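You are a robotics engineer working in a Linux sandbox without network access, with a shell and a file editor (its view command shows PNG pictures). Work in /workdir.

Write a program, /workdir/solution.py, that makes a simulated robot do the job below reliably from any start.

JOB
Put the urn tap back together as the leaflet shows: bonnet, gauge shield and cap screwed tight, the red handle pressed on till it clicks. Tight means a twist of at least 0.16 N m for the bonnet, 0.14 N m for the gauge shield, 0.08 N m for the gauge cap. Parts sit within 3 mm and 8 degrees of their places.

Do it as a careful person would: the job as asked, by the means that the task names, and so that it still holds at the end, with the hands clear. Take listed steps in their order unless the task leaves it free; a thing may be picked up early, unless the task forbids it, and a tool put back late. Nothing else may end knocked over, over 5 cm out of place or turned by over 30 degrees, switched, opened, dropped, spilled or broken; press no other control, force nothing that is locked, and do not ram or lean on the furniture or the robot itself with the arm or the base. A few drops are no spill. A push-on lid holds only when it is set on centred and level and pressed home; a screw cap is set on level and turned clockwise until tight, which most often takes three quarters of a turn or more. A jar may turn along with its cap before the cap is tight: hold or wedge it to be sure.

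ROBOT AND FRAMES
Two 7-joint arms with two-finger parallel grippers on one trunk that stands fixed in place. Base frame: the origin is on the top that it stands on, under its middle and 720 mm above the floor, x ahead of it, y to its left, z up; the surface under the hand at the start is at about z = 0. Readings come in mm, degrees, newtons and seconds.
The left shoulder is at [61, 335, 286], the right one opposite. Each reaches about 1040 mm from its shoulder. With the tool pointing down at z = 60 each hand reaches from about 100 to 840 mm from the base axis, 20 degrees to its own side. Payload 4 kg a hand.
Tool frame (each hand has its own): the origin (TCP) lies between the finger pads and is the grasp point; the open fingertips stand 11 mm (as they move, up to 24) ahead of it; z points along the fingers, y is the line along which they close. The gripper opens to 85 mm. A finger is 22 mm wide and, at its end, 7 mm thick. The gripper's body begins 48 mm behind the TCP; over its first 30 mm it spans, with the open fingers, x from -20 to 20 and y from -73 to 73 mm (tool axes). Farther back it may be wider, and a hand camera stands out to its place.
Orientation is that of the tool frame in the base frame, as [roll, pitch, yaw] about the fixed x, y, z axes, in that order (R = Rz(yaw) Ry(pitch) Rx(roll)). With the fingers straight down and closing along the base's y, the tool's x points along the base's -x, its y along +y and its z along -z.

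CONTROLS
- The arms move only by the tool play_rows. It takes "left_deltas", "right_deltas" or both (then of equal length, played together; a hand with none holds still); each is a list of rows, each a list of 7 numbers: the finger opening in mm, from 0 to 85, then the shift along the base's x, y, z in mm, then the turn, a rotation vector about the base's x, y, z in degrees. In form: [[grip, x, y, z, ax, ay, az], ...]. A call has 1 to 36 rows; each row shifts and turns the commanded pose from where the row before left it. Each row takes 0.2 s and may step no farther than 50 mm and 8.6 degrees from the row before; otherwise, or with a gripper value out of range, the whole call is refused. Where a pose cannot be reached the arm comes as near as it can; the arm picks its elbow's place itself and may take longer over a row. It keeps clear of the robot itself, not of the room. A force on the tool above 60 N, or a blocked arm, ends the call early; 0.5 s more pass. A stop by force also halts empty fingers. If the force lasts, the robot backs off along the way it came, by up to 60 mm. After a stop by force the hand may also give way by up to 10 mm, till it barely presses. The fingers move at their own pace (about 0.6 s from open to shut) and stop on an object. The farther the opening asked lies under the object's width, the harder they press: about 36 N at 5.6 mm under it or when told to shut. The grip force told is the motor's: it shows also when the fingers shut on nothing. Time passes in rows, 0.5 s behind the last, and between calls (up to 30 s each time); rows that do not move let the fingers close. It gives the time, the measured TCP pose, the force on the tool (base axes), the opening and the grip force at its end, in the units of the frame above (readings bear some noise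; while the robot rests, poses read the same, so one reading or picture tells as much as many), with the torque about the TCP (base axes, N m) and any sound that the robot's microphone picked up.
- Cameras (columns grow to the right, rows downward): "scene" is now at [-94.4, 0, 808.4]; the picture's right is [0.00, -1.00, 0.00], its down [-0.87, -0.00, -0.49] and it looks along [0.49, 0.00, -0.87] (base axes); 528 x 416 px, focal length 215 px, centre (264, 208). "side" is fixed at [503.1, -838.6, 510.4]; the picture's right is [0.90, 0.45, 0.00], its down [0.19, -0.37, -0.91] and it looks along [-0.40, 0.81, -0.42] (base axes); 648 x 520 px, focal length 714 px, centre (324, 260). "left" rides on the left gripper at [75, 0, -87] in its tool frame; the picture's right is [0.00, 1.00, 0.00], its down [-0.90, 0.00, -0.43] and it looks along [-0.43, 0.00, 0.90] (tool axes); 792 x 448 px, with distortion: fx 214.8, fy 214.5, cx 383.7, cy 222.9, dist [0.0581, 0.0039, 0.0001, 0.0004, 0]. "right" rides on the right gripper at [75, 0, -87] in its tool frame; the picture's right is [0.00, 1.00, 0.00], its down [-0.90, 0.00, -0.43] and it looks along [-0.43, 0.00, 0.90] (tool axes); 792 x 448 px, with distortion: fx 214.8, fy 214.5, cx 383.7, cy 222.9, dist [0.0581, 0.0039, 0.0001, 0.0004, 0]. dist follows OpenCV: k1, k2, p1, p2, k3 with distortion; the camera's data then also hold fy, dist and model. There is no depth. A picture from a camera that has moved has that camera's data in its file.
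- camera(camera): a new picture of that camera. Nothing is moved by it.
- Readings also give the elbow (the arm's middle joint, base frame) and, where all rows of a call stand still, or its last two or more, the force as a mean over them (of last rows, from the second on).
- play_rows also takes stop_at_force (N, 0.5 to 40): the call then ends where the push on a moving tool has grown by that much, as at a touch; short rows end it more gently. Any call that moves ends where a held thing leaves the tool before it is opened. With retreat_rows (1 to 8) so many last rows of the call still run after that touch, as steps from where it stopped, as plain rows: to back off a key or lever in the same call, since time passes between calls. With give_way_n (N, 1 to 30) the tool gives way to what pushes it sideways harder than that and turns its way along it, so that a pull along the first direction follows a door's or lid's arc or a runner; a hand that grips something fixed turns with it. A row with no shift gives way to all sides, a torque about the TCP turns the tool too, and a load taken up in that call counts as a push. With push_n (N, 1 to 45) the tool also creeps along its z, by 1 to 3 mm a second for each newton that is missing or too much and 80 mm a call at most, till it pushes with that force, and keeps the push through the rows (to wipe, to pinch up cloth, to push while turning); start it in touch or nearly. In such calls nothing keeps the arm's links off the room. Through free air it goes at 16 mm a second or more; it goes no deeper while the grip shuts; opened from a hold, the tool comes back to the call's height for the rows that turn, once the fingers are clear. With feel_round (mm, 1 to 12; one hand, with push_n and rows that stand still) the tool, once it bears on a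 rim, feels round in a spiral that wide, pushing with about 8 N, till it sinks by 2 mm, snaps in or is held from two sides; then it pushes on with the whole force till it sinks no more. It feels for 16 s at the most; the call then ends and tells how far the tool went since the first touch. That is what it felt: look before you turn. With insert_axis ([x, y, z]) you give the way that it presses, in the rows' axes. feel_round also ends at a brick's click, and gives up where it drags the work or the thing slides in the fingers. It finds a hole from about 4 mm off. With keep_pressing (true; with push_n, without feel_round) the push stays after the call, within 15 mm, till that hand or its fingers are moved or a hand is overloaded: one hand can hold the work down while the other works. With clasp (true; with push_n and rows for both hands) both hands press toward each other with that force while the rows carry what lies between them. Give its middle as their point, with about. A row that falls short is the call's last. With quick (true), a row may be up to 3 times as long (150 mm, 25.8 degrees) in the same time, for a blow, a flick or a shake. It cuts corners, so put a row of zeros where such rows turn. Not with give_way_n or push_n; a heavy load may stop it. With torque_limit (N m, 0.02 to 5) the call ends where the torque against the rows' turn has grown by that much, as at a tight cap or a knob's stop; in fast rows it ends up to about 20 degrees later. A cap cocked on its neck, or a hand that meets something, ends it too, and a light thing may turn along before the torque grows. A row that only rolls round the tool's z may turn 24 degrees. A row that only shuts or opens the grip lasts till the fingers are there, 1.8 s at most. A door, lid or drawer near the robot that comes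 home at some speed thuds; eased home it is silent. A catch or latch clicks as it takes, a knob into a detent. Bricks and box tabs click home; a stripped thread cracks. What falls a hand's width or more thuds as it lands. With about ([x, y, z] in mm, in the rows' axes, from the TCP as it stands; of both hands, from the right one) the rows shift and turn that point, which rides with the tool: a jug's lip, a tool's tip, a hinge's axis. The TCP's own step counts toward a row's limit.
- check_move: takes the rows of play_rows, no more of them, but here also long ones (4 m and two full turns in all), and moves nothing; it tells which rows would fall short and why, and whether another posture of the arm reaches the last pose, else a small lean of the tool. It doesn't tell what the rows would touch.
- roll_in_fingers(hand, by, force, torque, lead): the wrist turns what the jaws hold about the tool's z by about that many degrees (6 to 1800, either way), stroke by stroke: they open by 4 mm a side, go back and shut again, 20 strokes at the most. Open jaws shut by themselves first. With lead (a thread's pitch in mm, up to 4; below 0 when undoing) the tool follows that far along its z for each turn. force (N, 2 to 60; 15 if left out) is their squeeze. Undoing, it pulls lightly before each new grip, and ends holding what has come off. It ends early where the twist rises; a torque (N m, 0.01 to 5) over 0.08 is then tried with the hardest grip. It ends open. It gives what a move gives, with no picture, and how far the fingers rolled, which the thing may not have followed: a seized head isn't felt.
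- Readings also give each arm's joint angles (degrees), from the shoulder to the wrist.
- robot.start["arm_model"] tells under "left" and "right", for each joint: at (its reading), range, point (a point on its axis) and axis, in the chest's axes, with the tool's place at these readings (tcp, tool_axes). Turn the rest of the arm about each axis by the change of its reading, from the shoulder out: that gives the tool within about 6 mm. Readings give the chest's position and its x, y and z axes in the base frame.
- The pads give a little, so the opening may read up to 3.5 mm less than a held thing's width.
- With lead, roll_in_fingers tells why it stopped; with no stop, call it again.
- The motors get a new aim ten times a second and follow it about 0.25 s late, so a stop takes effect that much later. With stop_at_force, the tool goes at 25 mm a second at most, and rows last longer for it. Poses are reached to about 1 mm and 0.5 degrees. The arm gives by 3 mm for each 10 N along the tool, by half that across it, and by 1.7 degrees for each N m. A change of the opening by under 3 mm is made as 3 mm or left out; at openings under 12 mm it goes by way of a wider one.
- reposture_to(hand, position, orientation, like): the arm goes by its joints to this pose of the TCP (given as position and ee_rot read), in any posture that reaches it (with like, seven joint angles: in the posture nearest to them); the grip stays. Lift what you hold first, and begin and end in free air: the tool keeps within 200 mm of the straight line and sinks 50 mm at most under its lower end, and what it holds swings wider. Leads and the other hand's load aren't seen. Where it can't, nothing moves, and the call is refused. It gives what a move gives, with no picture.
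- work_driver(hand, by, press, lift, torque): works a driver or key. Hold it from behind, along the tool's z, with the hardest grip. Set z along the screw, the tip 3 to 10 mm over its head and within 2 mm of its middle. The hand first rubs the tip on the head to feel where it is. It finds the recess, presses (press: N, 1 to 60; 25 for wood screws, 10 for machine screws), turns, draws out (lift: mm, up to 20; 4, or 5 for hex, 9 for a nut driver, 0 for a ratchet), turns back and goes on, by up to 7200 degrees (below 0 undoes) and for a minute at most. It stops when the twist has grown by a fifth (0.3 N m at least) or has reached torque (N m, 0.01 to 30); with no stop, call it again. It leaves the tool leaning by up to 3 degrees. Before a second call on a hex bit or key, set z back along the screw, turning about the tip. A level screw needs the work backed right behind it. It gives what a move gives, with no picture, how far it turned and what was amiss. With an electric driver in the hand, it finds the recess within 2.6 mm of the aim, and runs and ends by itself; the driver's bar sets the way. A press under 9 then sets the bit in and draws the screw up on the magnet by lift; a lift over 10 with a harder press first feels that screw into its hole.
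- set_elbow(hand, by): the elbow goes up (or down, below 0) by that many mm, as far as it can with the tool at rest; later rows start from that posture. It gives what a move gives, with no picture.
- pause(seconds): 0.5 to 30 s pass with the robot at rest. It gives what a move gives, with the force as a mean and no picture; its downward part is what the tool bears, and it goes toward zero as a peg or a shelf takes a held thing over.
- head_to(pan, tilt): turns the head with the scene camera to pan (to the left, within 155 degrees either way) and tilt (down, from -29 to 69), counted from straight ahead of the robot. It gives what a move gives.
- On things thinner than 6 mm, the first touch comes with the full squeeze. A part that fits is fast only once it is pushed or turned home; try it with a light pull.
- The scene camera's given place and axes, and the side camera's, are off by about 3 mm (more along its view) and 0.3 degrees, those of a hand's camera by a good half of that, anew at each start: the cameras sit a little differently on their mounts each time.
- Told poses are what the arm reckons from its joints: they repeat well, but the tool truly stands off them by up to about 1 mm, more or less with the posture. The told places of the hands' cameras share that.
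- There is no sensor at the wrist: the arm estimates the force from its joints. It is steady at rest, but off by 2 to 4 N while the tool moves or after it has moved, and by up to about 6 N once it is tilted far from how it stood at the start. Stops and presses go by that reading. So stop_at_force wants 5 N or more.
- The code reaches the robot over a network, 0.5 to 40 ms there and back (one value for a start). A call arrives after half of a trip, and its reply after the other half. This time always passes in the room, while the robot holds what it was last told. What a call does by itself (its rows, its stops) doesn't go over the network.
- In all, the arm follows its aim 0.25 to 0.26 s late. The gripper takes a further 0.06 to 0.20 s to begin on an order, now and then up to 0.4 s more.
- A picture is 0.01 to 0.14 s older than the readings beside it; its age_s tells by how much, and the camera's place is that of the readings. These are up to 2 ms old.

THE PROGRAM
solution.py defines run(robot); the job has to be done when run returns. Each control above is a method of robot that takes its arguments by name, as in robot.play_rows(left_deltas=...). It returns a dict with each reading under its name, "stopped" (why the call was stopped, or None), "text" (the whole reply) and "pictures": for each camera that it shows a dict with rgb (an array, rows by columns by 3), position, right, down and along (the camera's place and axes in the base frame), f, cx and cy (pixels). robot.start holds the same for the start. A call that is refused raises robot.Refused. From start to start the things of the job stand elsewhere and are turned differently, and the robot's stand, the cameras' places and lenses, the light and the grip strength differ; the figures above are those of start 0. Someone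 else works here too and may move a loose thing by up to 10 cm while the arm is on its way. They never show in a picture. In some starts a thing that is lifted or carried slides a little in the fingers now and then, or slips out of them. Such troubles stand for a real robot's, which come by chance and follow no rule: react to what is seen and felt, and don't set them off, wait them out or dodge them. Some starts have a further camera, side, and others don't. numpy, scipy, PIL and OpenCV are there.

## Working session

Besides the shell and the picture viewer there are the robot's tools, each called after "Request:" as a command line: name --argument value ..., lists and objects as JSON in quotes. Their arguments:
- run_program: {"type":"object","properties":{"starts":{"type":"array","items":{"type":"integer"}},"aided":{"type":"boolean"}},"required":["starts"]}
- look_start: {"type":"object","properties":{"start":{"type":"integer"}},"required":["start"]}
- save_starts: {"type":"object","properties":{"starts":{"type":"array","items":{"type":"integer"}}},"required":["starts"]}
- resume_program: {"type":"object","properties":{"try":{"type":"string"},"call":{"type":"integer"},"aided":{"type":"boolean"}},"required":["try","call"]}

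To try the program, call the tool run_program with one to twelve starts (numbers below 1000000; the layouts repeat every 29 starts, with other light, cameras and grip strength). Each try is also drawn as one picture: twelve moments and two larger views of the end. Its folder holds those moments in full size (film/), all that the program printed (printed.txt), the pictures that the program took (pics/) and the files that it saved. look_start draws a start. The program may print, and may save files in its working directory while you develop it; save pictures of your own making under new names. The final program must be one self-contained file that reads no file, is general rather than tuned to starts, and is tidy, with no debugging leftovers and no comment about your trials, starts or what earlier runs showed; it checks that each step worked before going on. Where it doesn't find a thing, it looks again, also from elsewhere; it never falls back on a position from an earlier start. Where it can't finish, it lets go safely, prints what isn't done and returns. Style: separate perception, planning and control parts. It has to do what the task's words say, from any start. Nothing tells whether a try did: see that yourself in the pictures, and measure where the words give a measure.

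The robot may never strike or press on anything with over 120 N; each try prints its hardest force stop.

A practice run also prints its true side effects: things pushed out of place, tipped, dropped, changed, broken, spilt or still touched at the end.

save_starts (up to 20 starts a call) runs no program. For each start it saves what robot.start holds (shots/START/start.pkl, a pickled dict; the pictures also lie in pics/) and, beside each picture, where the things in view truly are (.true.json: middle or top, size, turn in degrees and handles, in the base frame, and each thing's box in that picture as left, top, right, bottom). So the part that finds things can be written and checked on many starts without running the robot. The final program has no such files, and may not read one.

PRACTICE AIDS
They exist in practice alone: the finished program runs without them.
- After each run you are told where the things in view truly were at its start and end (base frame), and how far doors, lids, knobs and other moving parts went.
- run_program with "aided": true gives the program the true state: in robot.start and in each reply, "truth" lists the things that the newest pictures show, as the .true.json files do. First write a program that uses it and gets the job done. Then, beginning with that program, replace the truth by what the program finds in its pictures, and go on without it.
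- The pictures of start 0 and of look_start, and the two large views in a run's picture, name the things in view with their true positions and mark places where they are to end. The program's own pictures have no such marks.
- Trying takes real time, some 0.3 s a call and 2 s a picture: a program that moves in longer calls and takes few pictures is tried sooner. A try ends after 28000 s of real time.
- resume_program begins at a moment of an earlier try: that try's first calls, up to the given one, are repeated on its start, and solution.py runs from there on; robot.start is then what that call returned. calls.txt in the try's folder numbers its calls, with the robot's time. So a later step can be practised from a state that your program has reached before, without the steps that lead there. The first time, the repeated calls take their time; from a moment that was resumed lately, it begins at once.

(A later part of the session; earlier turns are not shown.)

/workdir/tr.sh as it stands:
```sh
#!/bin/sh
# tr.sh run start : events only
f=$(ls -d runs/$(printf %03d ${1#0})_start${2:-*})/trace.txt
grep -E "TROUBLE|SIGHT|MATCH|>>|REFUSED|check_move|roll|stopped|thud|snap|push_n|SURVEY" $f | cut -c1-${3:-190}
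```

```bash
cd /workdir && cat src/m_arm.py src/f_colour.py src/e_fit.py
```

```text
# ======================================================================================
# Control
# ======================================================================================

ROW_TURN, ROWS_A_CALL = 8.4, 36
FAST, CAREFUL, SLOW, GENTLE = 30.0, 15.0, 3.0, 1.0  # mm a row
TOUCH = 6.0  # N
LINED_UP = 0.35
# Run-up, depth and rows of a press. Rubber under a part gives way to a slow press, but much less to a brisk one.
PRESSES = ((0, 16, 8), (4, 14, 1), (8, 14, 1), (10, 15, 1), (12, 16, 1), (14, 16, 1), (16, 17, 1))


def after_row(pose, row):
    return pose.shifted(row[1:4]).turned(Rotation.from_rotvec(row[4:], degrees=True).as_matrix())


class Body:
    """The robot with its newest readings."""

    def __init__(self, robot):
        self.robot, self.readings = robot, robot.start
        chest = Pose(np.array(robot.start["chest position"], float),
                     Rotation.from_matrix(np.array(robot.start["chest axes"], float).T).as_matrix())
        self.arms = {hand: Arm(self, hand, ArmModel(robot.start["arm_model"][hand], chest)) for hand in HANDS}

    def call(self, control, **arguments):
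        try:
            self.readings = getattr(self.robot, control)(**arguments)
        except self.robot.Refused as refusal:
            raise Trouble(f"{control} was refused: {refusal}") from refusal
        return self.readings


class Arm:
    """One arm with its gripper and camera."""

    def __init__(self, body, hand, model):
        self.body, self.hand, self.model, self.load = body, hand, model, None
        self.aim, self.asked_opening = self.pose, min(self.opening, 85.0)
        self.mount = camera_mount(body.robot.start["pictures"][hand], self.pose)

    def reading(self, name):
        return np.array(self.body.readings[f"{self.hand}_{name}"], float)

    @property
    def pose(self):
        return Pose(self.reading("position"), Rotation.from_euler("xyz", self.reading("ee_rot"), True).as_matrix())

    @property
    def opening(self):
        return float(self.reading("width"))

    @property
    def holds(self):
        """Whether there is something between the fingers."""
        return self.reading("grasp_force") > 0.7 and self.opening > 3

    @property
    def joints(self):
        return self.reading("joint angles")

    @property
    def twist(self):
        """Roughly how far the wrist is wound."""
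        return -self.model.side * self.joints[6]

    def picture(self):
        """The hand camera's view, less what the fingers and the arms stand in front of."""
        tool = self.pose
        hulls = [tool.apply(block.corners) for block in finger_blocks(self.opening)]
        hulls += [hull for arm in self.body.arms.values() for hull in arm.model.links(arm.joints)]
        return View(self.body.robot.camera(camera=self.hand)["pictures"][self.hand], tool @ self.mount).cover(hulls)

    def rows(self, poses):
        """Rows that lead the commanded pose to one pose each; the robot takes them in tenths."""
        rows, aim = [], self.aim
        for pose in poses:
            step = [*(pose.p - aim.p), *Rotation.from_matrix(pose.R @ aim.R.T).as_rotvec(degrees=True)]
            rows.append([self.asked_opening, *np.round(step, 1).tolist()])
            aim = after_row(aim, rows[-1])
        return rows

    def steps(self, poses, shift, spin=ROW_TURN):
        return filled([self.aim, *poses], shift, spin)[1:]

    def reaches(self, poses):
        """Whether the robot says that it can take the tool through these poses."""
        try:
            reply = self.body.robot.check_move(**{f"{self.hand}_deltas": self.rows(self.steps(poses, 4000, 90))})
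        except self.body.robot.Refused:
            return False
        return "every row is in reach" in reply["text"]

    def check_load(self):
        """Note where the load is, and make sure that it is still held."""
        if self.load:
            self.load.last_place = self.pose.apply(self.load.pose.apply(self.load.kind.middle))
            if not self.holds:
                self.load = None
                raise Trouble("it has slipped out of the fingers")

    def play(self, poses, **options):
        """Lead the tool through poses, one a row; tells why it was stopped, if so."""
        false_alarms = 0
        while poses:
            rows = self.rows(poses[:ROWS_A_CALL])
            reply = self.body.call("play_rows", **{f"{self.hand}_deltas": rows}, **options)
            stopped = reply["stopped"] or ("short by" in reply["text"] and "a pose is out of reach")
            self.aim = self.pose if stopped else reduce(after_row, rows, self.aim)
            self.check_load()
            if not stopped:
                poses = poses[ROWS_A_CALL:]
            elif "left the tool" in stopped and false_alarms < 3:  # a soft part has given a little
                false_alarms += 1
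                poses = self.steps(poses[np.argmin([sum(self.aim.gap(pose)) for pose in poses]):], FAST + 1)
            else:
                return stopped
        return None

    def move(self, *poses, shift=CAREFUL, rest=0):
        """Go through poses in free air."""
        for tries, rest in enumerate((rest, 5, 5)):
            if stopped := self.play(self.steps(poses[-1:] if tries else poses, shift) + [poses[-1]] * rest):
                raise Trouble(stopped)
            distance, angle = self.pose.gap(poses[-1])
            if distance < 3 and angle < 2:
                return
            if np.linalg.norm(self.reading("wrist_force")) > 2 * TOUCH:
                break
            if tries:  # nothing holds it, so the commanded pose has strayed from the aim
                self.aim = self.pose
        self.creep(self.pose.p - self.aim.p)
        raise Trouble("the hand is held back on its way")

    def creep(self, by, shift=SLOW):
        """Shift the tool slowly; tells whether it got there without touching anything."""
        return not self.play(self.steps([self.aim.shifted(by)], shift), stop_at_force=TOUCH)

    def line_up(self, goal, point):
        """Bring a point of the tool down to a place, so that it keeps its line when it goes on down.

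        A joint that reverses jumps a little, so the last steps have to be straight ones.
        """
        for _ in range(4):
            self.move(self.aim.shifted(goal + 9 * Z - self.pose.apply(point)), shift=2 * SLOW)
            straight = 0
            for height in np.arange(7.5, -1, -1.5):
                off = goal + height * Z - self.pose.apply(point)
                straight = (straight + 1) * (np.linalg.norm(off * LEVEL) < LINED_UP)
                if not self.creep(off * (Z if straight else Z + 0.6 * LEVEL)):
                    return False
            if straight and level_distance(goal, self.pose.apply(point)) < 1.3 * LINED_UP:
                break
        return True

    def set_opening(self, opening):
        self.asked_opening = float(min(opening, 85.0))
        self.play([self.aim])

    def close_on(self, kind):
        """Shut the fingers on a part, and wait till the grip has settled."""
        self.set_opening(kind.squeeze)
        self.play([self.aim] * 4)

    def let_go(self, opening):
        self.load = None
        self.set_opening(opening)

    def feel_in(self):
        """Push lightly and feel round till the load sinks into its place."""
        self.play([self.aim] * 3, push_n=10, feel_round=3)
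        self.aim = self.pose

    def press_till_click(self):
        """Press with the shut fingertips on what is under them, more briskly each time; tells whether it clicked."""
        self.set_opening(0)
        above = self.aim
        self.creep(-22 * Z)
        touch = self.aim
        for run_up, depth, rows in PRESSES:
            self.move(touch.shifted(run_up * Z), shift=2 * SLOW)
            start, end = self.aim, touch.shifted(-depth * Z)
            stopped = self.play([start.toward(end, (row + 1) / rows) for row in range(rows)] + [end] * 2)
            clicked = any(word in str(self.body.readings.get("heard", "")) for word in ("snap", "click"))
            if clicked or stopped:
                break
        self.move(above, shift=2 * SLOW)
        return clicked

    def roll(self, degrees, torque):
        """Turn what is between the fingers along a thread; tells whether that torque was reached, and after what turn."""
        self.load = None
        reply = self.body.call("roll_in_fingers", hand=self.hand, by=degrees, force=30, torque=torque, lead=2)
        self.aim, self.asked_opening = self.pose, self.opening
        return "torque" in (reply["stopped"] or ""), abs(reply.get("fingers rolled", degrees))

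    def usual_posture(self, pose):
        return self.model.solve(pose.p[None], pose.R[None])[0][0]

    def raise_elbow(self):
        """Lift the elbow if it has sunk far under its usual height."""
        usual, present = self.model.forward([self.usual_posture(self.aim), self.joints])[0][:, 3, 2]
        if present < min(usual - 100, 430):
            self.body.call("set_elbow", hand=self.hand, by=float(usual - present - 60))
            self.aim = self.pose

    def reposture(self, pose):
        """Go by the joints to a pose, and into the usual posture for it; tells whether the robot found a way."""
        for _ in range(6):
            with suppress(Trouble):
                self.body.call("reposture_to", hand=self.hand, position=pose.p.tolist(), like=self.usual_posture(pose).tolist(),
                               orientation=Rotation.from_matrix(pose.R).as_euler("xyz", degrees=True).tolist())
                self.aim = self.pose
                return True
        return False


def ramp(values, low, high):
    return np.clip((values - low) / (high - low), 0, 1)


def tints(view):
    """Red and blue over green, and lightness, of each pixel: logarithms, counted from those of the green mat."""
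    logs = np.log(cv2.GaussianBlur(view.rgb.astype(np.float32), (0, 0), 0.7) + 8)
    tint = np.dstack([logs[..., 0] - logs[..., 1], logs[..., 2] - logs[..., 1], logs[..., 1]])
    sample = tint[::3, ::3].reshape(-1, 3)
    green = -sample[:, :2].mean(1)
    sample = sample[(green > 0.08) & (green < 0.3) & (abs(sample[:, 0] - sample[:, 1]) < 0.35) & (sample[:, 2] > 4.3)]
    if len(sample) < 50:
        return tint - np.float32([-0.12, -0.18, 4.95])
    counts, *bins = np.histogram2d(sample[:, 0], sample[:, 1], 40, [[-0.5, 0.3]] * 2)
    peak = np.unravel_index(ndimage.gaussian_filter(counts, 1).argmax(), counts.shape)
    near = np.hypot(*(sample[:, :2] - [bins[0][peak[0]], bins[1][peak[1]]]).T) < 0.08
    return tint - np.median(sample[near], 0)


def likeness(view, colour):
    """How well each pixel fits a colour, from 0 to 255."""
    if "tints" not in view.cache:
        view.cache["tints"] = np.float16(tints(view))
    if colour not in view.cache:
        red, blue, light = np.moveaxis(np.float32(view.cache["tints"]), -1, 0)
        strength, hue = np.hypot(red, blue), np.degrees(np.arctan2(blue, red))
        grey = ramp(np.hypot(red - 0.17, blue - 0.08), 0.22, 0.12) * ramp(strength, 0.06, 0.13)
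        if colour in HUES:
            middle, spread, least = HUES[colour]
            like = ramp(abs(wrap(hue - middle)), 1.4 * spread, spread) * ramp(strength, 0.6 * least, least)
        elif colour == "mat":
            like = (strength < 0.09) & (light > -0.7)
        elif colour == "bare":
            wood = (np.hypot(red - 0.36, blue + 0.1) < 0.14) & (abs(light) < 0.6)
            like = np.maximum(likeness(view, "mat") > 0, cv2.morphologyEx(np.uint8(wood), cv2.MORPH_OPEN, np.ones((9, 9))))
        else:
            like = dict(black=grey * ramp(light, -0.25, -0.55), white=grey * ramp(light, -0.05, 0.15),
                        metal=np.maximum(grey * ramp(light, -1.0, -0.5), ramp(light, 0.25, 0.45) * (strength < 0.35)),
                        glass=ramp(light - cv2.medianBlur(np.uint8(np.clip(light * 100 + 128, 0, 255)), 41) / 100 + 1.28,
                                   0.02, 0.08) * (strength < 0.2))[colour]
        view.cache[colour] = np.uint8(255 * np.float32(like))
    return view.cache[colour]


HUES = dict(blue=(140, 14, 0.35), green=(220, 20, 0.35), red=(4, 13, 0.55), orange=(-40, 14, 0.5),
            yellow=(-70, 11, 0.45), navy=(100, 25, 0.25), rust=(-20, 22, 0.5))  # hue, its spread, least strength


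def sampled(view, colour, points):
    """Likeness to a colour (0 to 1) where points appear, and whether they do."""
    pixels = view.project(points).astype(np.float32)
    flat = pixels.reshape(-1, pixels.shape[-2], 2)
    shown = cv2.remap(1 - view.covered, flat, None, cv2.INTER_NEAREST).reshape(pixels.shape[:-1]) > 0
    return cv2.remap(likeness(view, colour), flat, None, cv2.INTER_LINEAR).reshape(shown.shape) / 255 * shown, shown


CELL = 2.5
GROUND = np.moveaxis(np.mgrid[-130:650:CELL, -620:720:CELL, 0:1], 0, -1)[:, :, 0]


def cell_of(points):
    """Row and column in a map of the table."""
    cells = np.round((np.asarray(points)[..., :2] - GROUND[0, 0, :2]) / CELL).astype(int)
    return tuple(np.moveaxis(np.clip(cells, 0, np.array(GROUND.shape[:2]) - 1), -1, 0))


def colour_map(views, colour, level):
    """A map of the table: how much the views agree that there is this colour at this height."""
    total, weights = 0.0, 1e-9
    for view in views:
        like, shown = sampled(view, colour, GROUND + level * Z)
        weight = shown * (300 / np.linalg.norm(GROUND - view.pose.p, axis=-1)) ** 4
        total, weights = total + like * weight, weights + weight
    return np.float32(total / weights)


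def bare_map(views, level):
    """A map of the table: 1 where some view sees bare table through this height, 0 where none does, a half where unseen."""
    bare, shown = np.any([np.array(sampled(view, "bare", GROUND + level * Z)) > 0.5 for view in views], axis=0)
    return np.float32(np.where(shown, bare, 0.5))


def far_edge(views):
    """How far ahead the mat ends, which is where the wall stands."""
    beyond = GROUND + 400 * X
    mat = np.any([ndimage.binary_opening(sampled(view, "mat", beyond)[0] > 0.5, np.ones((9, 9))) for view in views], axis=0)
    return beyond[mat.sum(1) > 40, 0, 0].max(initial=GROUND[-1, 0, 0] - 50)


@dataclass
class Match:
    """A fitted pose, and how well the pictures bear it out."""
    pose: Pose
    score: float = 0.0  # the share of the shape's edges that are seen
    edges: int = 0  # how many edge points were looked for
    colour: float = 0.0  # the share of its silhouette that has its colour
    footprint: float = 0.0  # how well its patch on the table's map stands out

    @property
    def evidence(self):
        return self.edges * (self.score - 0.35)

    @property
    def convincing(self):
        """Edges and colour bear it out, or the edges do so well that the colour may be lost in glare."""
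        return self.score > 0.27 and self.colour > 0.25 or self.score > 0.7 and self.colour > 0.05


def fit(shape, guess, views, spread, pivot=np.zeros(3), axes=np.eye(3), reaches=(4, 3, 2, 1.5, 1.2, 1.2)):
    """Move a shape until its edges lie on those in the pictures.

    spread tells how far the guess may be off: three shifts along axes, and three turns about them at the shape's pivot.
    """
    centre, state = guess.apply(pivot), np.zeros(6)
    spread = np.maximum(np.array(spread, float), 1e-3)
    pose, score = guess, 0.0
    for reach in reaches:
        slopes, offsets, clarity = [], [], []
        for view in views:
            points, tangents = shape.edges(pose.local(view.pose.p))
            wanted = view.shows(pose.apply(points))
            if wanted.sum() < 6:
                continue
            points = pose.apply(points[wanted])
            pixels, normals = view.normals(points, tangents[wanted] @ pose.R.T)
            offset, clear = view.nearest_edges(pixels, normals, reach)
            push = np.column_stack([((view.project(points + 0.1 * a) - pixels) * normals).sum(1) / 0.1 for a in axes.T])
            lever = np.radians((points - pose.apply(pivot)) @ axes)
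            slopes.append(np.hstack([push, np.cross(lever, push)]))
            offsets.append(offset)
            clarity.append(clear)
        if not slopes:
            return Match(guess)
        slopes, offsets, clarity = np.vstack(slopes), np.concatenate(offsets), np.concatenate(clarity)
        step, noise = np.zeros(6), 0.25 ** 2 * max(len(offsets) / 25, 1)
        for _ in range(4):
            weights = clarity / (1 + ((offsets - slopes @ step) / max(reach / 3, 0.4)) ** 2) ** 2 / noise
            step = np.linalg.solve(slopes.T @ (slopes * weights[:, None]) + np.diag(spread ** -2),
                                   slopes.T @ (weights * offsets) - state / spread ** 2)
        state += step
        spin = Rotation.from_rotvec(np.radians(axes @ state[3:])).as_matrix()
        pose = guess.turned(spin, centre).shifted(axes @ state[:3])
        score = np.mean((abs(offsets - slopes @ step) < 0.7) * np.minimum(2 * clarity, 1))
    return Match(pose, score, len(offsets))


def shift_search(shape, guesses, views, shifts):
    """The guess, with one of the shifts added, whose edges lie best on those in the pictures."""
    best, found = -1.0, guesses[0]
    for guess in guesses:
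        total, count = np.zeros((2, len(shifts)))
        for view in views:
            points, tangents = (a[::len(a) // 140 + 1] for a in shape.edges(guess.local(view.pose.p)))
            if len(points) < 6:
                continue
            _, normals = view.normals(guess.apply(points), tangents @ guess.R.T)
            pixels = view.project(guess.apply(points) + shifts[:, None])
            shown = view.open_at(pixels)
            total += (np.sqrt(np.minimum(view.steepness(pixels, normals), 16)) * shown).sum(1)
            count += shown.sum(1)
        merit = total / (count + 0.15 * count.max() + 1)
        if merit.max() > best:
            best, found = merit.max(), guess.shifted(shifts[merit.argmax()])
    return found


def level_shifts(reach, step):
    steps = np.arange(-int(reach / step), int(reach / step) + 1) * step
    shifts = np.array([[x, y, 0] for x in steps for y in steps])
    return shifts[np.linalg.norm(shifts, axis=1) <= reach]


def camera_mount(picture, tool):
    """Where a hand's camera sits on its tool, from the outline of the open fingers in its picture."""
    view = View(picture, tool.inverse() @ View.told_pose(picture))
    edges = joined(line_samples(a * side, b * side, np.linalg.norm(b - a) / 8.5)
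                   for a, b in FINGER_EDGES for side in ([1, 1, 1], [1, -1, 1]))
    outline = SimpleNamespace(edges=lambda eye: edges)
    shifts = np.mgrid[-5:6, -5:6, -5:6].reshape(3, -1).T
    _, normals = view.normals(*edges)
    sharp = np.minimum(view.steepness(view.project(edges[0] + shifts[:, None]), normals), 20).mean(1)
    match = fit(outline, at(*shifts[sharp.argmax()]), [view], [3, 3, 3, 0.15, 0.15, 0.15], pivot=view.pose.p,
                reaches=(3, 2, 1.5, 1.5))
    return match.pose.inverse() @ view.pose
```

```bash
cd /workdir && cat runs/050_start10/printed.txt; sh tr.sh 50 10 170 | grep -v check_move | head -150; cat x2.py; cat rec.py
```

```text
setup cap it could not be got into a good grip
setup done 308 bonnet 90 cap 0 cup 90 handle 99 seal 0 stem 97 shield 93 spring 0 tube 90
valve stem: it has slipped out of the fingers
tap handle: it has slipped out of the fingers
sight tube: stopped in row 7 (left hand): the force on the tool passed its limit at 93 N (the readings are from after the stop); the commanded pose is now the measured one
sight tube: the hand is held back on its way
sight tube: it does not go in
gauge cap: no hand can get at it
gauge cap: it does not get tight
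gauge cap: it could not be got into a good grip
gauge cap: it could not be got into a good grip
gauge cap: it could not be got into a good grip
gauge cap: it could not be got into a good grip
gauge cap: it could not be got into a good grip
gauge cap: it could not be got into a good grip
gauge cap: it could not be got into a good grip
gauge cap: it could not be got into a good grip
gauge cap: it could not be got into a good grip
gauge cap: it could not be got into a good grip
gauge cap: it does not get tight
gauge cap: no hand can get at it
Not done: gauge cap
calls 2676 t 4973.0 cpu 547
  8   19.3 >> survey 
 40   55.0 E0 SURVEY 18.0s wall 702.5 tap (array([229.8, -11.2,   0.2]), np.float64(-90.5)) block [284.9 153.8   0.1]
 44   86.7 >> take left cost 1.0 lean 0
 45   86.7 E1 SIGHT 0.3s cup [ 135.5 -161.9   11.3] tilt 0 yaw 0 TRUE [135.0, -162.0, 11.0] tilt 0 (n45)
 47   89.0 E2 SIGHT 0.9s cup [ 135.5 -161.9   11.1] tilt 0 yaw 0 TRUE [135.0, -162.0, 11.0] tilt 0 (n47)
 58  104.4 l play (1, array([0., 0., 0.]))  -> [  90.9 -121.8  126.4] F [-0.3 -0.9 -2.6] w 55.2 0.0 q [25, 45, -48, 135, 40, -19, 24]  thud 
 64  112.5 >> take left cost 0.8 lean 0
 65  112.5 E3 SIGHT 0.3s cap [ 198.7 -182.6    7.3] tilt 0 yaw -0 TRUE [198.0, -183.0, 8.0] tilt 0 (n65)
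 67  115.1 E4 SIGHT 0.8s cap none
 67  115.1 >> survey 
103  166.2 E5 SURVEY 13.5s wall 702.5 tap (array([229.8, -11.2,   0.2]), np.float64(-90.5)) block [284.7 153.5  -0. ]
107  192.7 >> take left cost 1.0 lean 0
108  192.7 E6 SIGHT 0.8s cap none
108  192.7 >> survey 
144  240.9 E7 SURVEY 13.4s wall 702.5 tap (array([229.8, -11.2,   0.2]), np.float64(-90.5)) block [284.8 153.8  -0. ]
148  267.3 >> take left cost 1.0 lean 0
149  267.3 E8 SIGHT 0.8s cap none
149  267.3 >> survey 
185  316.8 E9 SURVEY 13.6s wall 702.5 tap (array([229.8, -11.2,   0.2]), np.float64(-90.5)) block [285.3 153.7   0. ]
189  338.8 >> take right cost 3.7 lean 1
190  338.8 E10 SIGHT 0.3s cap [ 337.4 -470.1    7.8] tilt 180 yaw -0 TRUE [151.0, -150.0, 8.0] tilt 0 (n190)
192  341.7 >> take right cost 8.6 lean 1
193  341.7 E11 SIGHT 0.9s cap [ 337.6 -470.4    9.1] tilt 180 yaw -0 TRUE [151.0, -150.0, 8.0] tilt 0 (n193)
195  344.4 E12 SIGHT 1.2s cap [ 338.2 -471.1    7.7] tilt 180 yaw -0 TRUE [151.0, -150.0, 8.0] tilt 0 (n195)
201  354.8 >> set_down 
202  354.8 E13 SIGHT_LOAD 0.1s cap slid False 0.16 0.49 held [-7.4 -0.  11.1] ax [-1.   0.  57.3] | [ 337.8 -471.2   56.5] tilt 180 yaw -0 TRUE [151.0, -150.0, 8.0] tilt 
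207  361.1 E14 SIGHT_LOAD 0.1s cap slid False 0.17 0.39 held [-7.4 -0.  11.1] ax [-1.   0.  57.3] | [ 289.5 -199.8   42.5] tilt 180 yaw 60 TRUE [151.0, -150.0, 8.0] tilt 
220  394.2 >> take left cost 7.2 lean 41
221  394.2 E15 SIGHT 0.3s cap [ 281.6 -201.2    7.7] tilt 180 yaw 60 TRUE [151.0, -150.0, 8.0] tilt 0 (n221)
225  410.3 >> take left cost 7.1 lean 49
226  410.3 E16 SIGHT 0.3s cap [ 286.2 -201.4    7.6] tilt 0 yaw 60 TRUE [151.0, -150.0, 8.0] tilt 0 (n226)
236  438.8 >> take right cost 0.6 lean 0
237  438.8 E17 SIGHT 0.3s bonnet [133.7 135.3  20.5] tilt 0 yaw -0 TRUE [134.0, 136.0, 21.0] tilt 0 (n237)
239  441.0 E18 SIGHT 0.8s bonnet [133.7 135.3  20.6] tilt 0 yaw -0 TRUE [134.0, 136.0, 21.0] tilt 0 (n239)
250  456.8 r play (1, array([0., 0., 0.]))  -> [204.4  92.2 115.5] F [-1.2  0.4  0.1] w 55.6 0.0 q [-10, 80, -72, 126, 61, 9, 34]  thud 
257  470.4 >> take right cost 0.4 lean 0
258  470.4 E19 SIGHT 0.1s tube [285.4 128.1  54.7] tilt 0 yaw -88 TRUE [285.0, 128.0, 54.0] tilt 0 (n258)
260  472.4 E20 SIGHT 0.1s tube [285.6 128.   54.4] tilt 0 yaw -88 TRUE [285.0, 128.0, 54.0] tilt 0 (n260)
272  490.9 >> survey 
308  536.9 E21 SURVEY 15.4s wall 702.5 tap (array([229.8, -11.2,   0.2]), np.float64(-90.5)) block [284.9 153.7   0.1]
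310  536.9 >> assemble =================== cup
314  564.5 >> take right cost 11.4 lean 40
315  564.5 E22 SIGHT 0.3s cup [  91.3 -258.    10.2] tilt 90 yaw -107 TRUE [92.0, -258.0, 11.0] tilt 90 (n315)
317  566.5 E23 SIGHT 0.8s cup [  92.  -257.4   10.7] tilt 90 yaw -106 TRUE [92.0, -258.0, 11.0] tilt 90 (n317)
323  575.8 >> set_down 
324  575.8 E24 SIGHT_LOAD 0.1s cup slid False 0.56 0.56 held [17.8  0.   7.5] ax [-43.8  -0.   37. ] | [ 100.1 -229.2   49.1] tilt 90 yaw -106 TRUE [100.0, -230.0, 49.0] 
329  590.4 E25 SIGHT_LOAD 0.1s cup slid False 0.23 0.22 held [17.8  0.   7.5] ax [-43.8  -0.   37. ] | [  80.  -170.5   44.9] tilt 90 yaw -16 TRUE [80.0, -170.0, 42.0] ti
344  633.9 >> take left cost 6.3 lean 40
345  633.9 E26 SIGHT 0.3s cup [  81.  -170.3   10.2] tilt 90 yaw -16 TRUE [81.0, -171.0, 10.0] tilt 90 (n345)
347  635.9 E27 SIGHT 0.8s cup [  81.2 -170.3   10.5] tilt 90 yaw -16 TRUE [81.0, -171.0, 10.0] tilt 90 (n347)
353  645.9 >> set_down 
354  645.9 E28 SIGHT_LOAD 0.1s cup slid False 0.62 0.63 held [-9.2  0.  30.2] ax [ 43.9   0.  -36.8] | [ 109.6 -177.9   48.4] tilt 90 yaw -16 TRUE [109.0, -178.0, 48.0] t
358  652.8 E29 SIGHT_LOAD 0.1s cup slid True 0.68 0.89 held [-10.   -0.   32.3] ax [ 42.4  -0.  -38.6] | [  19.5 -169.4   44. ] tilt 3 yaw -76 TRUE [19.0, -170.0, 44.0] t
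367  665.8 >> take left cost 1.1 lean 0
368  665.8 E30 SIGHT 0.3s cup [  20.7 -169.3   11.4] tilt 0 yaw -76 TRUE [20.0, -170.0, 11.0] tilt 0 (n368)
370  668.1 E31 SIGHT 0.8s cup [  20.7 -169.3   11.4] tilt 0 yaw -76 TRUE [20.0, -170.0, 11.0] tilt 0 (n370)
380  682.7 >> lower 
381  682.7 E32 SIGHT_LOAD 0.1s cup slid False 0.70 0.76 held [ 0.3 -0.  38.6] ax [ -0.3   0.  -57.3] | [193.   54.2 111.7] tilt 1 yaw -2 TRUE [193.0, 54.0, 111.0] tilt 1 
383  684.7 E33 SIGHT_LOAD 0.1s cup slid False 0.60 0.60 held [ 0.3 -0.  38.6] ax [ -0.3   0.  -57.3] | [230.1 -10.1 111.4] tilt 1 yaw -2 TRUE [230.0, -11.0, 111.0] tilt 1
383  684.7 E34 SIGHT_TARGET 0.1s meets [230.4 -11.   72.1] rests [230.4 -11.   58.6] tap [230.3 -11.    0.2]
408  704.9 E35 SIGHT_LOAD 0.1s cup slid False 0.84 0.81 held [ 0.3 -0.  38.6] ax [ -0.3   0.  -57.3] | [230.9 -11.7  69.4] tilt 1 yaw -2 TRUE [231.0, -12.0, 69.0] tilt 0 
410  707.0 >> inspect 
417  712.2 MATCH score 0.80 col 0.63 off [ 0.9 -1.2  0.5] | [231.  -11.9  69.1] tilt 2 yaw -91 TRUE [231.0, -12.0, 69.0] tilt 0 (n417)
417  712.2 E36 SIGHT_FITTED 0.2s cup True | [230.3 -10.9  68.7] tilt 0 yaw -91 TRUE [231.0, -12.0, 69.0] tilt 0 (n417)
417  712.2 >> assemble =================== stem
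427  742.0 >> take right cost 5.8 lean 40
428  742.0 E37 SIGHT 0.1s stem [214.8 188.4   6.7] tilt 97 yaw -178 TRUE [216.0, 188.0, 7.0] tilt 97 (n428)
430  743.9 E38 SIGHT 0.3s stem [215.  188.4   6.8] tilt 97 yaw -178 TRUE [216.0, 188.0, 7.0] tilt 97 (n430)
436  752.9 >> set_down 
437  752.9 E39 SIGHT_LOAD 0.2s stem slid False 0.68 0.72 held [22.9  0.  41.9] ax [-47.8  -0.  -31.6] | [186.2 187.   46.1] tilt 97 yaw -177 TRUE [187.0, 187.0, 46.0] til
442  764.3 E40 SIGHT_LOAD 0.2s stem slid False 0.80 0.75 held [22.9  0.  41.9] ax [-47.8  -0.  -31.6] | [140.4 159.9  60.7] tilt 0 yaw 92 TRUE [140.0, 160.0, 60.0] tilt 1
450  775.9 >> take right cost 0.7 lean 0
451  775.9 E41 SIGHT 0.0s stem [140.9 160.2  26.4] tilt 0 yaw 92 TRUE [141.0, 160.0, 26.0] tilt 0 (n451)
453  778.2 E42 SIGHT 0.2s stem [141.3 160.   27.4] tilt 0 yaw 92 TRUE [141.0, 160.0, 26.0] tilt 0 (n453)
462  789.9 r play (9, array([  51. , -234.8,    0. ]))  -> [172.9  71.4 154.4] F [-1.3 -0.5 -1. ] w 0.0 26.9 q [39, 36, -54, 104, 34, 57, -37] stopped in row 4 (right han
462  789.9 !! TROUBLE in assemble it has slipped out of the fingers
462  789.9 >> recover 
463  791.0 >> assemble =================== stem
463  791.0 >> survey 
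499  840.8 E43 SURVEY 15.4s wall 702.5 tap (array([230.3, -11. ,   0.2]), np.float64(-90.8)) block [285.1 153.7   0.1]
503  869.7 >> take right cost 8.7 lean 0
504  869.7 E44 SIGHT 0.1s stem [173.5  65.7   6.7] tilt 97 yaw -72 TRUE [173.0, 66.0, 7.0] tilt 97 (n504)
506  871.6 E45 SIGHT 0.3s stem [173.5  65.8   6.6] tilt 97 yaw -72 TRUE [173.0, 66.0, 7.0] tilt 97 (n506)
512  880.6 >> set_down 
513  880.6 E46 SIGHT_LOAD 0.2s stem slid False 0.82 0.83 held [37.9 -0.  17.1] ax [-56.9   0.    6.7] | [173.3  66.3  55.4] tilt 97 yaw -72 TRUE [173.0, 67.0, 53.0] tilt 
517  883.3 E47 SIGHT_LOAD 0.2s stem slid True 0.49 0.77 held [38.2  0.2 20.3] ax [-57.1  -0.2   4.3] | [200.1 160.4  39.9] tilt 94 yaw -102 TRUE [200.0, 161.0, 40.0] tilt
529  914.4 >> take left cost 5.0 lean 40
530  914.4 E48 SIGHT 0.1s stem [199.9 161.5   6.7] tilt 97 yaw -102 TRUE [200.0, 161.0, 7.0] tilt 97 (n530)
532  916.3 E49 SIGHT 0.3s stem [200.  161.6   6.8] tilt 97 yaw -102 TRUE [200.0, 161.0, 7.0] tilt 97 (n532)
538  925.4 >> set_down 
539  925.4 E50 SIGHT_LOAD 0.2s stem slid False 0.68 0.70 held [-23.    0.   42.9] ax [ 47.8   0.  -31.5] | [194.4 133.7  45.2] tilt 97 yaw -102 TRUE [194.0, 133.0, 45.0] 
544  935.5 E51 SIGHT_LOAD 0.2s stem slid False 0.51 0.54 held [-23.    0.   42.9] ax [ 47.8   0.  -31.5] | [409.7 219.9  61.4] tilt 0 yaw -12 TRUE [410.0, 220.0, 62.0] ti
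553  953.3 >> take left cost 1.0 lean 0
554  953.3 E52 SIGHT 0.1s stem [409.7 220.5  26.4] tilt 0 yaw -12 TRUE [410.0, 220.0, 26.0] tilt 0 (n554)
556  955.3 E53 SIGHT 0.1s stem [409.5 220.7  26.5] tilt 0 yaw -12 TRUE [410.0, 220.0, 26.0] tilt 0 (n556)
566  969.8 >> lower 
567  969.8 E54 SIGHT_LOAD 0.2s stem slid False 0.37 0.40 held [ 0.4  0.  54.3] ax [  0.1  -0.  -57.3] | [193.   54.6 134. ] tilt 0 yaw -73 TRUE [193.0, 54.0, 134.0] tilt 
569  971.9 E55 SIGHT_LOAD 0.2s stem slid False 0.55 0.57 held [ 0.4  0.  54.3] ax [  0.1  -0.  -57.3] | [230.3 -11.  134.4] tilt 0 yaw -73 TRUE [230.0, -12.0, 134.0] tilt
569  971.9 E56 SIGHT_TARGET 0.2s meets [230.6 -11.5  79.9] rests [230.6 -11.5  66.4] tap [230.2 -11.    0.4]
587  987.0 E57 SIGHT_LOAD 0.2s stem slid False 0.38 0.39 held [ 0.4  0.  54.3] ax [  0.1  -0.  -57.3] | [230.8 -11.5  92.8] tilt 0 yaw -73 TRUE [231.0, -12.0, 92.0] tilt 
589  989.6 >> inspect 
594  993.0 MATCH score 0.67 col 0.58 off [ 0.6 -0.6  1.5] | [231.  -11.8  93.6] tilt 1 yaw -91 TRUE [231.0, -12.0, 92.0] tilt 0 (n594)
594  993.0 E58 SIGHT_FITTED 0.1s stem True | [230.2 -10.9  92.1] tilt 0 yaw -91 TRUE [231.0, -12.0, 92.0] tilt 0 (n594)
594  993.0 >> assemble =================== spring
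602 1013.0 >> take right cost 1.6 lean 0
603 1013.0 E59 SIGHT 0.1s spring [ 327.6 -352.2    8.2] tilt 0 yaw 0 TRUE [327.0, -353.0, 8.0] tilt 0 (n603)
605 1015.1 E60 SIGHT 0.4s spring [ 327.6 -352.2    7.4] tilt 0 yaw 0 TRUE [327.0, -353.0, 8.0] tilt 0 (n605)
615 1031.8 >> lower 
616 1031.8 E61 SIGHT_LOAD 0.1s spring slid False 0.50 0.52 held [ 0.1  0.  28.6] ax [  0.   -0.  -57.3] | [191.3 -75.7 154.6] tilt 0 yaw 149 TRUE [192.0, -75.0, 155.0] ti
618 1033.8 E62 SIGHT_LOAD 0.1s spring slid False 0.59 0.67 held [ 0.1  0.  28.6] ax [  0.   -0.  -57.3] | [230.1 -11.  153.9] tilt 0 yaw 149 TRUE [230.0, -11.0, 155.0] ti
618 1033.8 E63 SIGHT_TARGET 0.2s meets [231.  -13.  118.1] rests [231.  -13.   85.1] tap [230.1 -12.    0.1]
629 1044.7 E64 SIGHT_LOAD 0.1s spring slid False 0.64 0.72 held [ 0.1  0.  28.6] ax [  0.   -0.  -57.3] | [230.9 -12.8  92.6] tilt 0 yaw 149 TRUE [231.0, -12.0, 93.0] til
631 1047.3 >> inspect 
637 1051.7 MATCH score 0.55 col 0.31 off [ 1.  -0.1  1.4] | [230.9 -12.2  92.5] tilt 1 yaw -91 TRUE [231.0, -12.0, 92.0] tilt 0 (n637)
637 1051.7 E65 SIGHT_FITTED 0.2s spring True | [230.1 -12.   91.1] tilt 0 yaw -91 TRUE [231.0, -12.0, 92.0] tilt 0 (n637)
637 1051.7 >> assemble =================== bonnet
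646 1077.7 >> take left cost 10.7 lean 20
647 1077.7 E66 SIGHT 0.3s bonnet [315.3  83.7  19.6] tilt 90 yaw 169 TRUE [315.0, 83.0, 20.0] tilt 90 (n647)
649 1079.7 E67 SIGHT 0.8s bonnet [315.1  83.2  19. ] tilt 90 yaw 169 TRUE [315.0, 83.0, 20.0] tilt 90 (n649)
655 1089.3 >> set_down 
656 1089.3 E68 SIGHT_LOAD 0.2s bonnet slid False 0.62 0.62 held [ 8.6 -0.  10.4] ax [-53.8  -0.  -19.6] | [299.5  85.6  65.3] tilt 90 yaw 169 TRUE [299.0, 85.0, 67.0] til
661 1096.2 E69 SIGHT_LOAD 0.1s bonnet slid True 0.35 0.61 held [9.5 0.1 7.7] ax [-53.7  -0.1 -19.9] | [409.6 219.6  57.7] tilt 90 yaw 79 TRUE [410.0, 219.0, 56.0] tilt 90
668 1109.7 >> take left cost 4.5 lean 40
669 1109.7 E70 SIGHT 0.3s bonnet [405.8 219.2  20. ] tilt 90 yaw 79 TRUE [406.0, 220.0, 21.0] tilt 90 (n669)
671 1112.2 >> take left cost 4.5 lean 40
672 1112.2 E71 SIGHT 1.0s bonnet [405.6 219.1  20.3] tilt 90 yaw 79 TRUE [406.0, 220.0, 21.0] tilt 90 (n672)
674 1114.9 E72 SIGHT 1.3s bonnet [405.8 219.5  20.6] tilt 90 yaw 79 TRUE [406.0, 220.0, 21.0] tilt 90 (n674)
680 1124.8 >> set_down 
681 1124.8 E73 SIGHT_LOAD 0.2s bonnet slid True 0.31 0.63 held [-13.2  -0.   19.9] ax [ 43.2   0.1 -37.6] | [412.2 250.5  58.9] tilt 89 yaw 79 TRUE [412.0, 248.0, 59.0] t
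685 1130.9 E74 SIGHT_LOAD 0.2s bonnet slid False 0.74 0.74 held [-13.2  -0.   19.9] ax [ 43.2   0.1 -37.6] | [380.3 279.6  55.7] tilt 0 yaw 139 TRUE [380.0, 279.0, 54.0] 
693 1142.3 >> take left cost 0.6 lean 0
694 1142.3 E75 SIGHT 0.3s bonnet [379.1 280.   21. ] tilt 0 yaw 139 TRUE [380.0, 280.0, 21.0] tilt 0 (n694)
696 1144.6 E76 SIGHT 0.8s bonnet [379.2 280.   20.4] tilt 0 yaw 139 TRUE [380.0, 280.0, 21.0] tilt 0 (n696)
706 1160.2 >> lower 
707 1160.2 E77 SIGHT_LOAD 0.2s bonnet slid False 0.77 0.77 held [ 0.2 -0.  30.9] ax [  0.2  -0.  -57.3] | [193.   53.  167.4] tilt 0 yaw 78 TRUE [193.0, 52.0, 167.0] tilt
709 1162.3 E78 SIGHT_LOAD 0.2s bonnet slid False 0.82 0.84 held [ 0.2 -0.  30.9] ax [  0.2  -0.  -57.3] | [229.8 -12.2 166.3] tilt 0 yaw 78 TRUE [230.0, -13.0, 167.0] til
709 1162.3 E79 SIGHT_TARGET 0.3s meets [230.7 -11.6  80.6] rests [230.3 -10.9  69.6] tap [230.3 -11.2   0.1]
720 1174.5 l play (2, array([ 0. ,  0. , -5.7])) {'stop_at_force': 6.0} -> [230.1 -10.7 100.7] F [-1.7 -0.4  0.7] w 39.6 30.0 q [38, 32, -36, 115, 28, 41, -31] stopped in
721 1174.5 E80 SIGHT_LOAD 0.2s bonnet slid False 0.68 0.66 held [ 0.2 -0.  30.9] ax [  0.2  -0.  -57.3] | [230.3 -11.   90.6] tilt 0 yaw 78 TRUE [230.0, -11.0, 91.0] tilt
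722 1198.4 l roll  {'by': 400, 'force': 30, 'torque': 0.3, 'lead': 2} -> [230.6 -10.5  98.2] F [-0.1 -0.1  0.6] w 59.5 0.1 q [19, 54, -75, 114, 60, 64, 160]   400.0
723 1242.4 l roll  {'by': 400, 'force': 30, 'torque': 0.3, 'lead': 2} -> [230.8 -11.2  97. ] F [0.3 0.3 0. ] w 58.8 0.0 q [35, 35, -40, 114, 31, 44, 48]   400.0
724 1273.6 l roll  {'by': 400, 'force': 30, 'torque': 0.3, 'lead': 2} -> [230.9 -11.6  95.3] F [0.5 0.1 1.3] w 58.8 0.1 q [29, 39, -50, 114, 40, 47, 79] the twist at the 
725 1285.5 l roll  {'by': 400, 'force': 30, 'torque': 0.3, 'lead': 2} -> [231.1 -11.6  95.4] F [-1.  -0.3  1.3] w 58.8 0.0 q [29, 38, -49, 114, 39, 47, 79] the twist at t
726 1287.4 >> inspect 
733 1292.6 MATCH score 0.88 col 0.62 off [ 0.6  0.1 -0.6] | [230.8 -11.   84.6] tilt 0 yaw -91 TRUE [230.0, -11.0, 85.0] tilt 0 (n733)
733 1292.6 E81 SIGHT_FITTED 0.2s bonnet True | [230.3 -11.1  85.2] tilt 0 yaw -91 TRUE [230.0, -11.0, 85.0] tilt 0 (n733)
733 1292.6 >> assemble =================== handle
742 1321.3 >> take right cost 7.9 lean 41
743 1321.3 E82 SIGHT 0.3s handle [ 33.9 153.4   8.7] tilt 99 yaw 128 TRUE [33.0, 154.0, 9.0] tilt 99 (n743)
745 1323.3 E83 SIGHT 0.8s handle [ 33.2 154.2   9.6] tilt 99 yaw 128 TRUE [33.0, 154.0, 9.0] tilt 99 (n745)

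def _true(name):
    t=_D.truth[_LONG[name]]; k=PARTS[name]
    return k.resting(90*round(t['tilt']/90), np.array(t['centre'],float), t['yaw']-90)
def _drop(job, name, rng, height, leans):
    arm=job.arm; load=arm.load; P=job.planner; pts=hand_points(50,load); plans=[]
    for spot in P.spots(HANDS, arm.aim.p, [])[:12]:
        for lean in leans:
            for yaw in rng.permutation(np.arange(0,360,30)):
                R=tool_down(yaw)@turn(Y,lean); p=Pose(spot+height*Z-R@load.pose.apply(load.kind.middle),R)
                if P.strain(arm.hand,[p,p.backed(50)])<3 and P.clearances([p,p.backed(50)],pts).min()>15 and p.apply(pts)[:,2].min()>10:
                    plans.append(Plan(arm.hand,[p,p.backed(50)],0))
        if len(plans)>5: break
    plan=job.begin(plans)
    if not plan: raise Trouble('no drop')
    arm.let_go(55); arm.move(plan.poses[1],rest=8); arm.picture()
def _run(robot):
    job=Assembler(robot); rng=np.random.default_rng(int(abs(robot.start['left_position'][0])*10))
    for arm in job.arms.values(): job.park(arm)
    job.survey('tube')
    for n in ('cup','spring','seal','cap','bonnet','stem','tube'):
        if n in('stem','tube','spring','seal') and rng.random()<0.4: continue
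        try:
            job.fetch(step_of(n),list(HANDS)); _drop(job,n,rng,rng.uniform(70,130),(int(rng.uniform(55,85)),50,35))
        except Trouble as e:
            print('setup',n,e)
            with suppress(Trouble): job.get_clear(step_of(n))
        job.scene.loose[n]=_true(n)
    job.survey('shield'); _say('SETUP DONE')
    print('setup done',_D.n,' '.join('%s %d'%(n,_D.truth[_LONG[n]]['tilt']) for n in PARTS))
    job.run()
from k import *
class Rec:
    def __init__(s,run,start=None):
        d=glob.glob(f'runs/{int(run):03d}_start{"*" if start is None else start}')[0]; s.dir=d
        s.__dict__.update(pickle.load(open(d+'/rec.pkl','rb')))
        if 'pics' not in s.__dict__: s.pics=sum((pickle.load(open(f,'rb')) for f in sorted(glob.glob(d+'/recpics*.pkl'))),[])
        if 'arm_model' not in s.start: s.start=pickle.load(open(glob.glob('runs/034_start'+d.split('start')[1])[0]+'/rec.pkl','rb'))['start']
        st=s.start; chest=Pose(np.array(st["chest position"],float),Rotation.from_matrix(np.array(st["chest axes"],float).T).as_matrix())
        s.A={h:ArmModel(st['arm_model'][h],chest) for h in HANDS}; s.views={}
    def pic(s,i):
        p=dict(s.pics[i]); p['rgb']=cv2.imdecode(p['rgb'],1); return p
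    def un(s,x):
        if isinstance(x,tuple):
            if x[0]=='view':
                if x[1] not in s.views: s.views[x[1]]=View(s.pic(x[1]))
                v=copy(s.views[x[1]]); v.pose=Pose(x[2],x[3]); v.covered=cv2.imdecode(x[4],0); v.index=x[1]; return v
            if x[0]=='pose': return Pose(x[1],x[2])
            if x[0]=='load': return Load(x[1],s.un(x[2]),*x[3:])
            if x[0]=='step': return step_of(x[1])
            if x[0]=='kind': return next(k for k in [TAP,BLOCK,*PARTS.values()] if k.label==x[1])
            if x[0]=='match': return Match(s.un(x[1]),x[2],0,x[3])
        if isinstance(x,list): return [s.un(a) for a in x]
        if isinstance(x,dict): return {a:s.un(b) for a,b in x.items()}
        return x
    def event(s,i):
        e=s.events[i]; sc=Scene([s.A[h].foot for h in HANDS]); sc.__dict__.update(s.un(e['state']))
        for o in s.events[:i+1]:
            if 'maps' in o:
                sc.free,sc.clutter=o['maps'][0],o['maps'][1].astype(float)
                if o is not e and len(o['maps'])>2: sc.strange=o['maps'][2]
        if e['what']!='survey': sc.wall=sc.wall or 700
        return sc,s.un(e['args']),e
def edgepts(shape,pose,v):
    p,_=shape.edges(pose.local(v.pose.p)); return pose.apply(p)
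def truepose(name,e):
    t=e['truth'].get(PARTS[name].label); return t and np.array(t['centre'])
```

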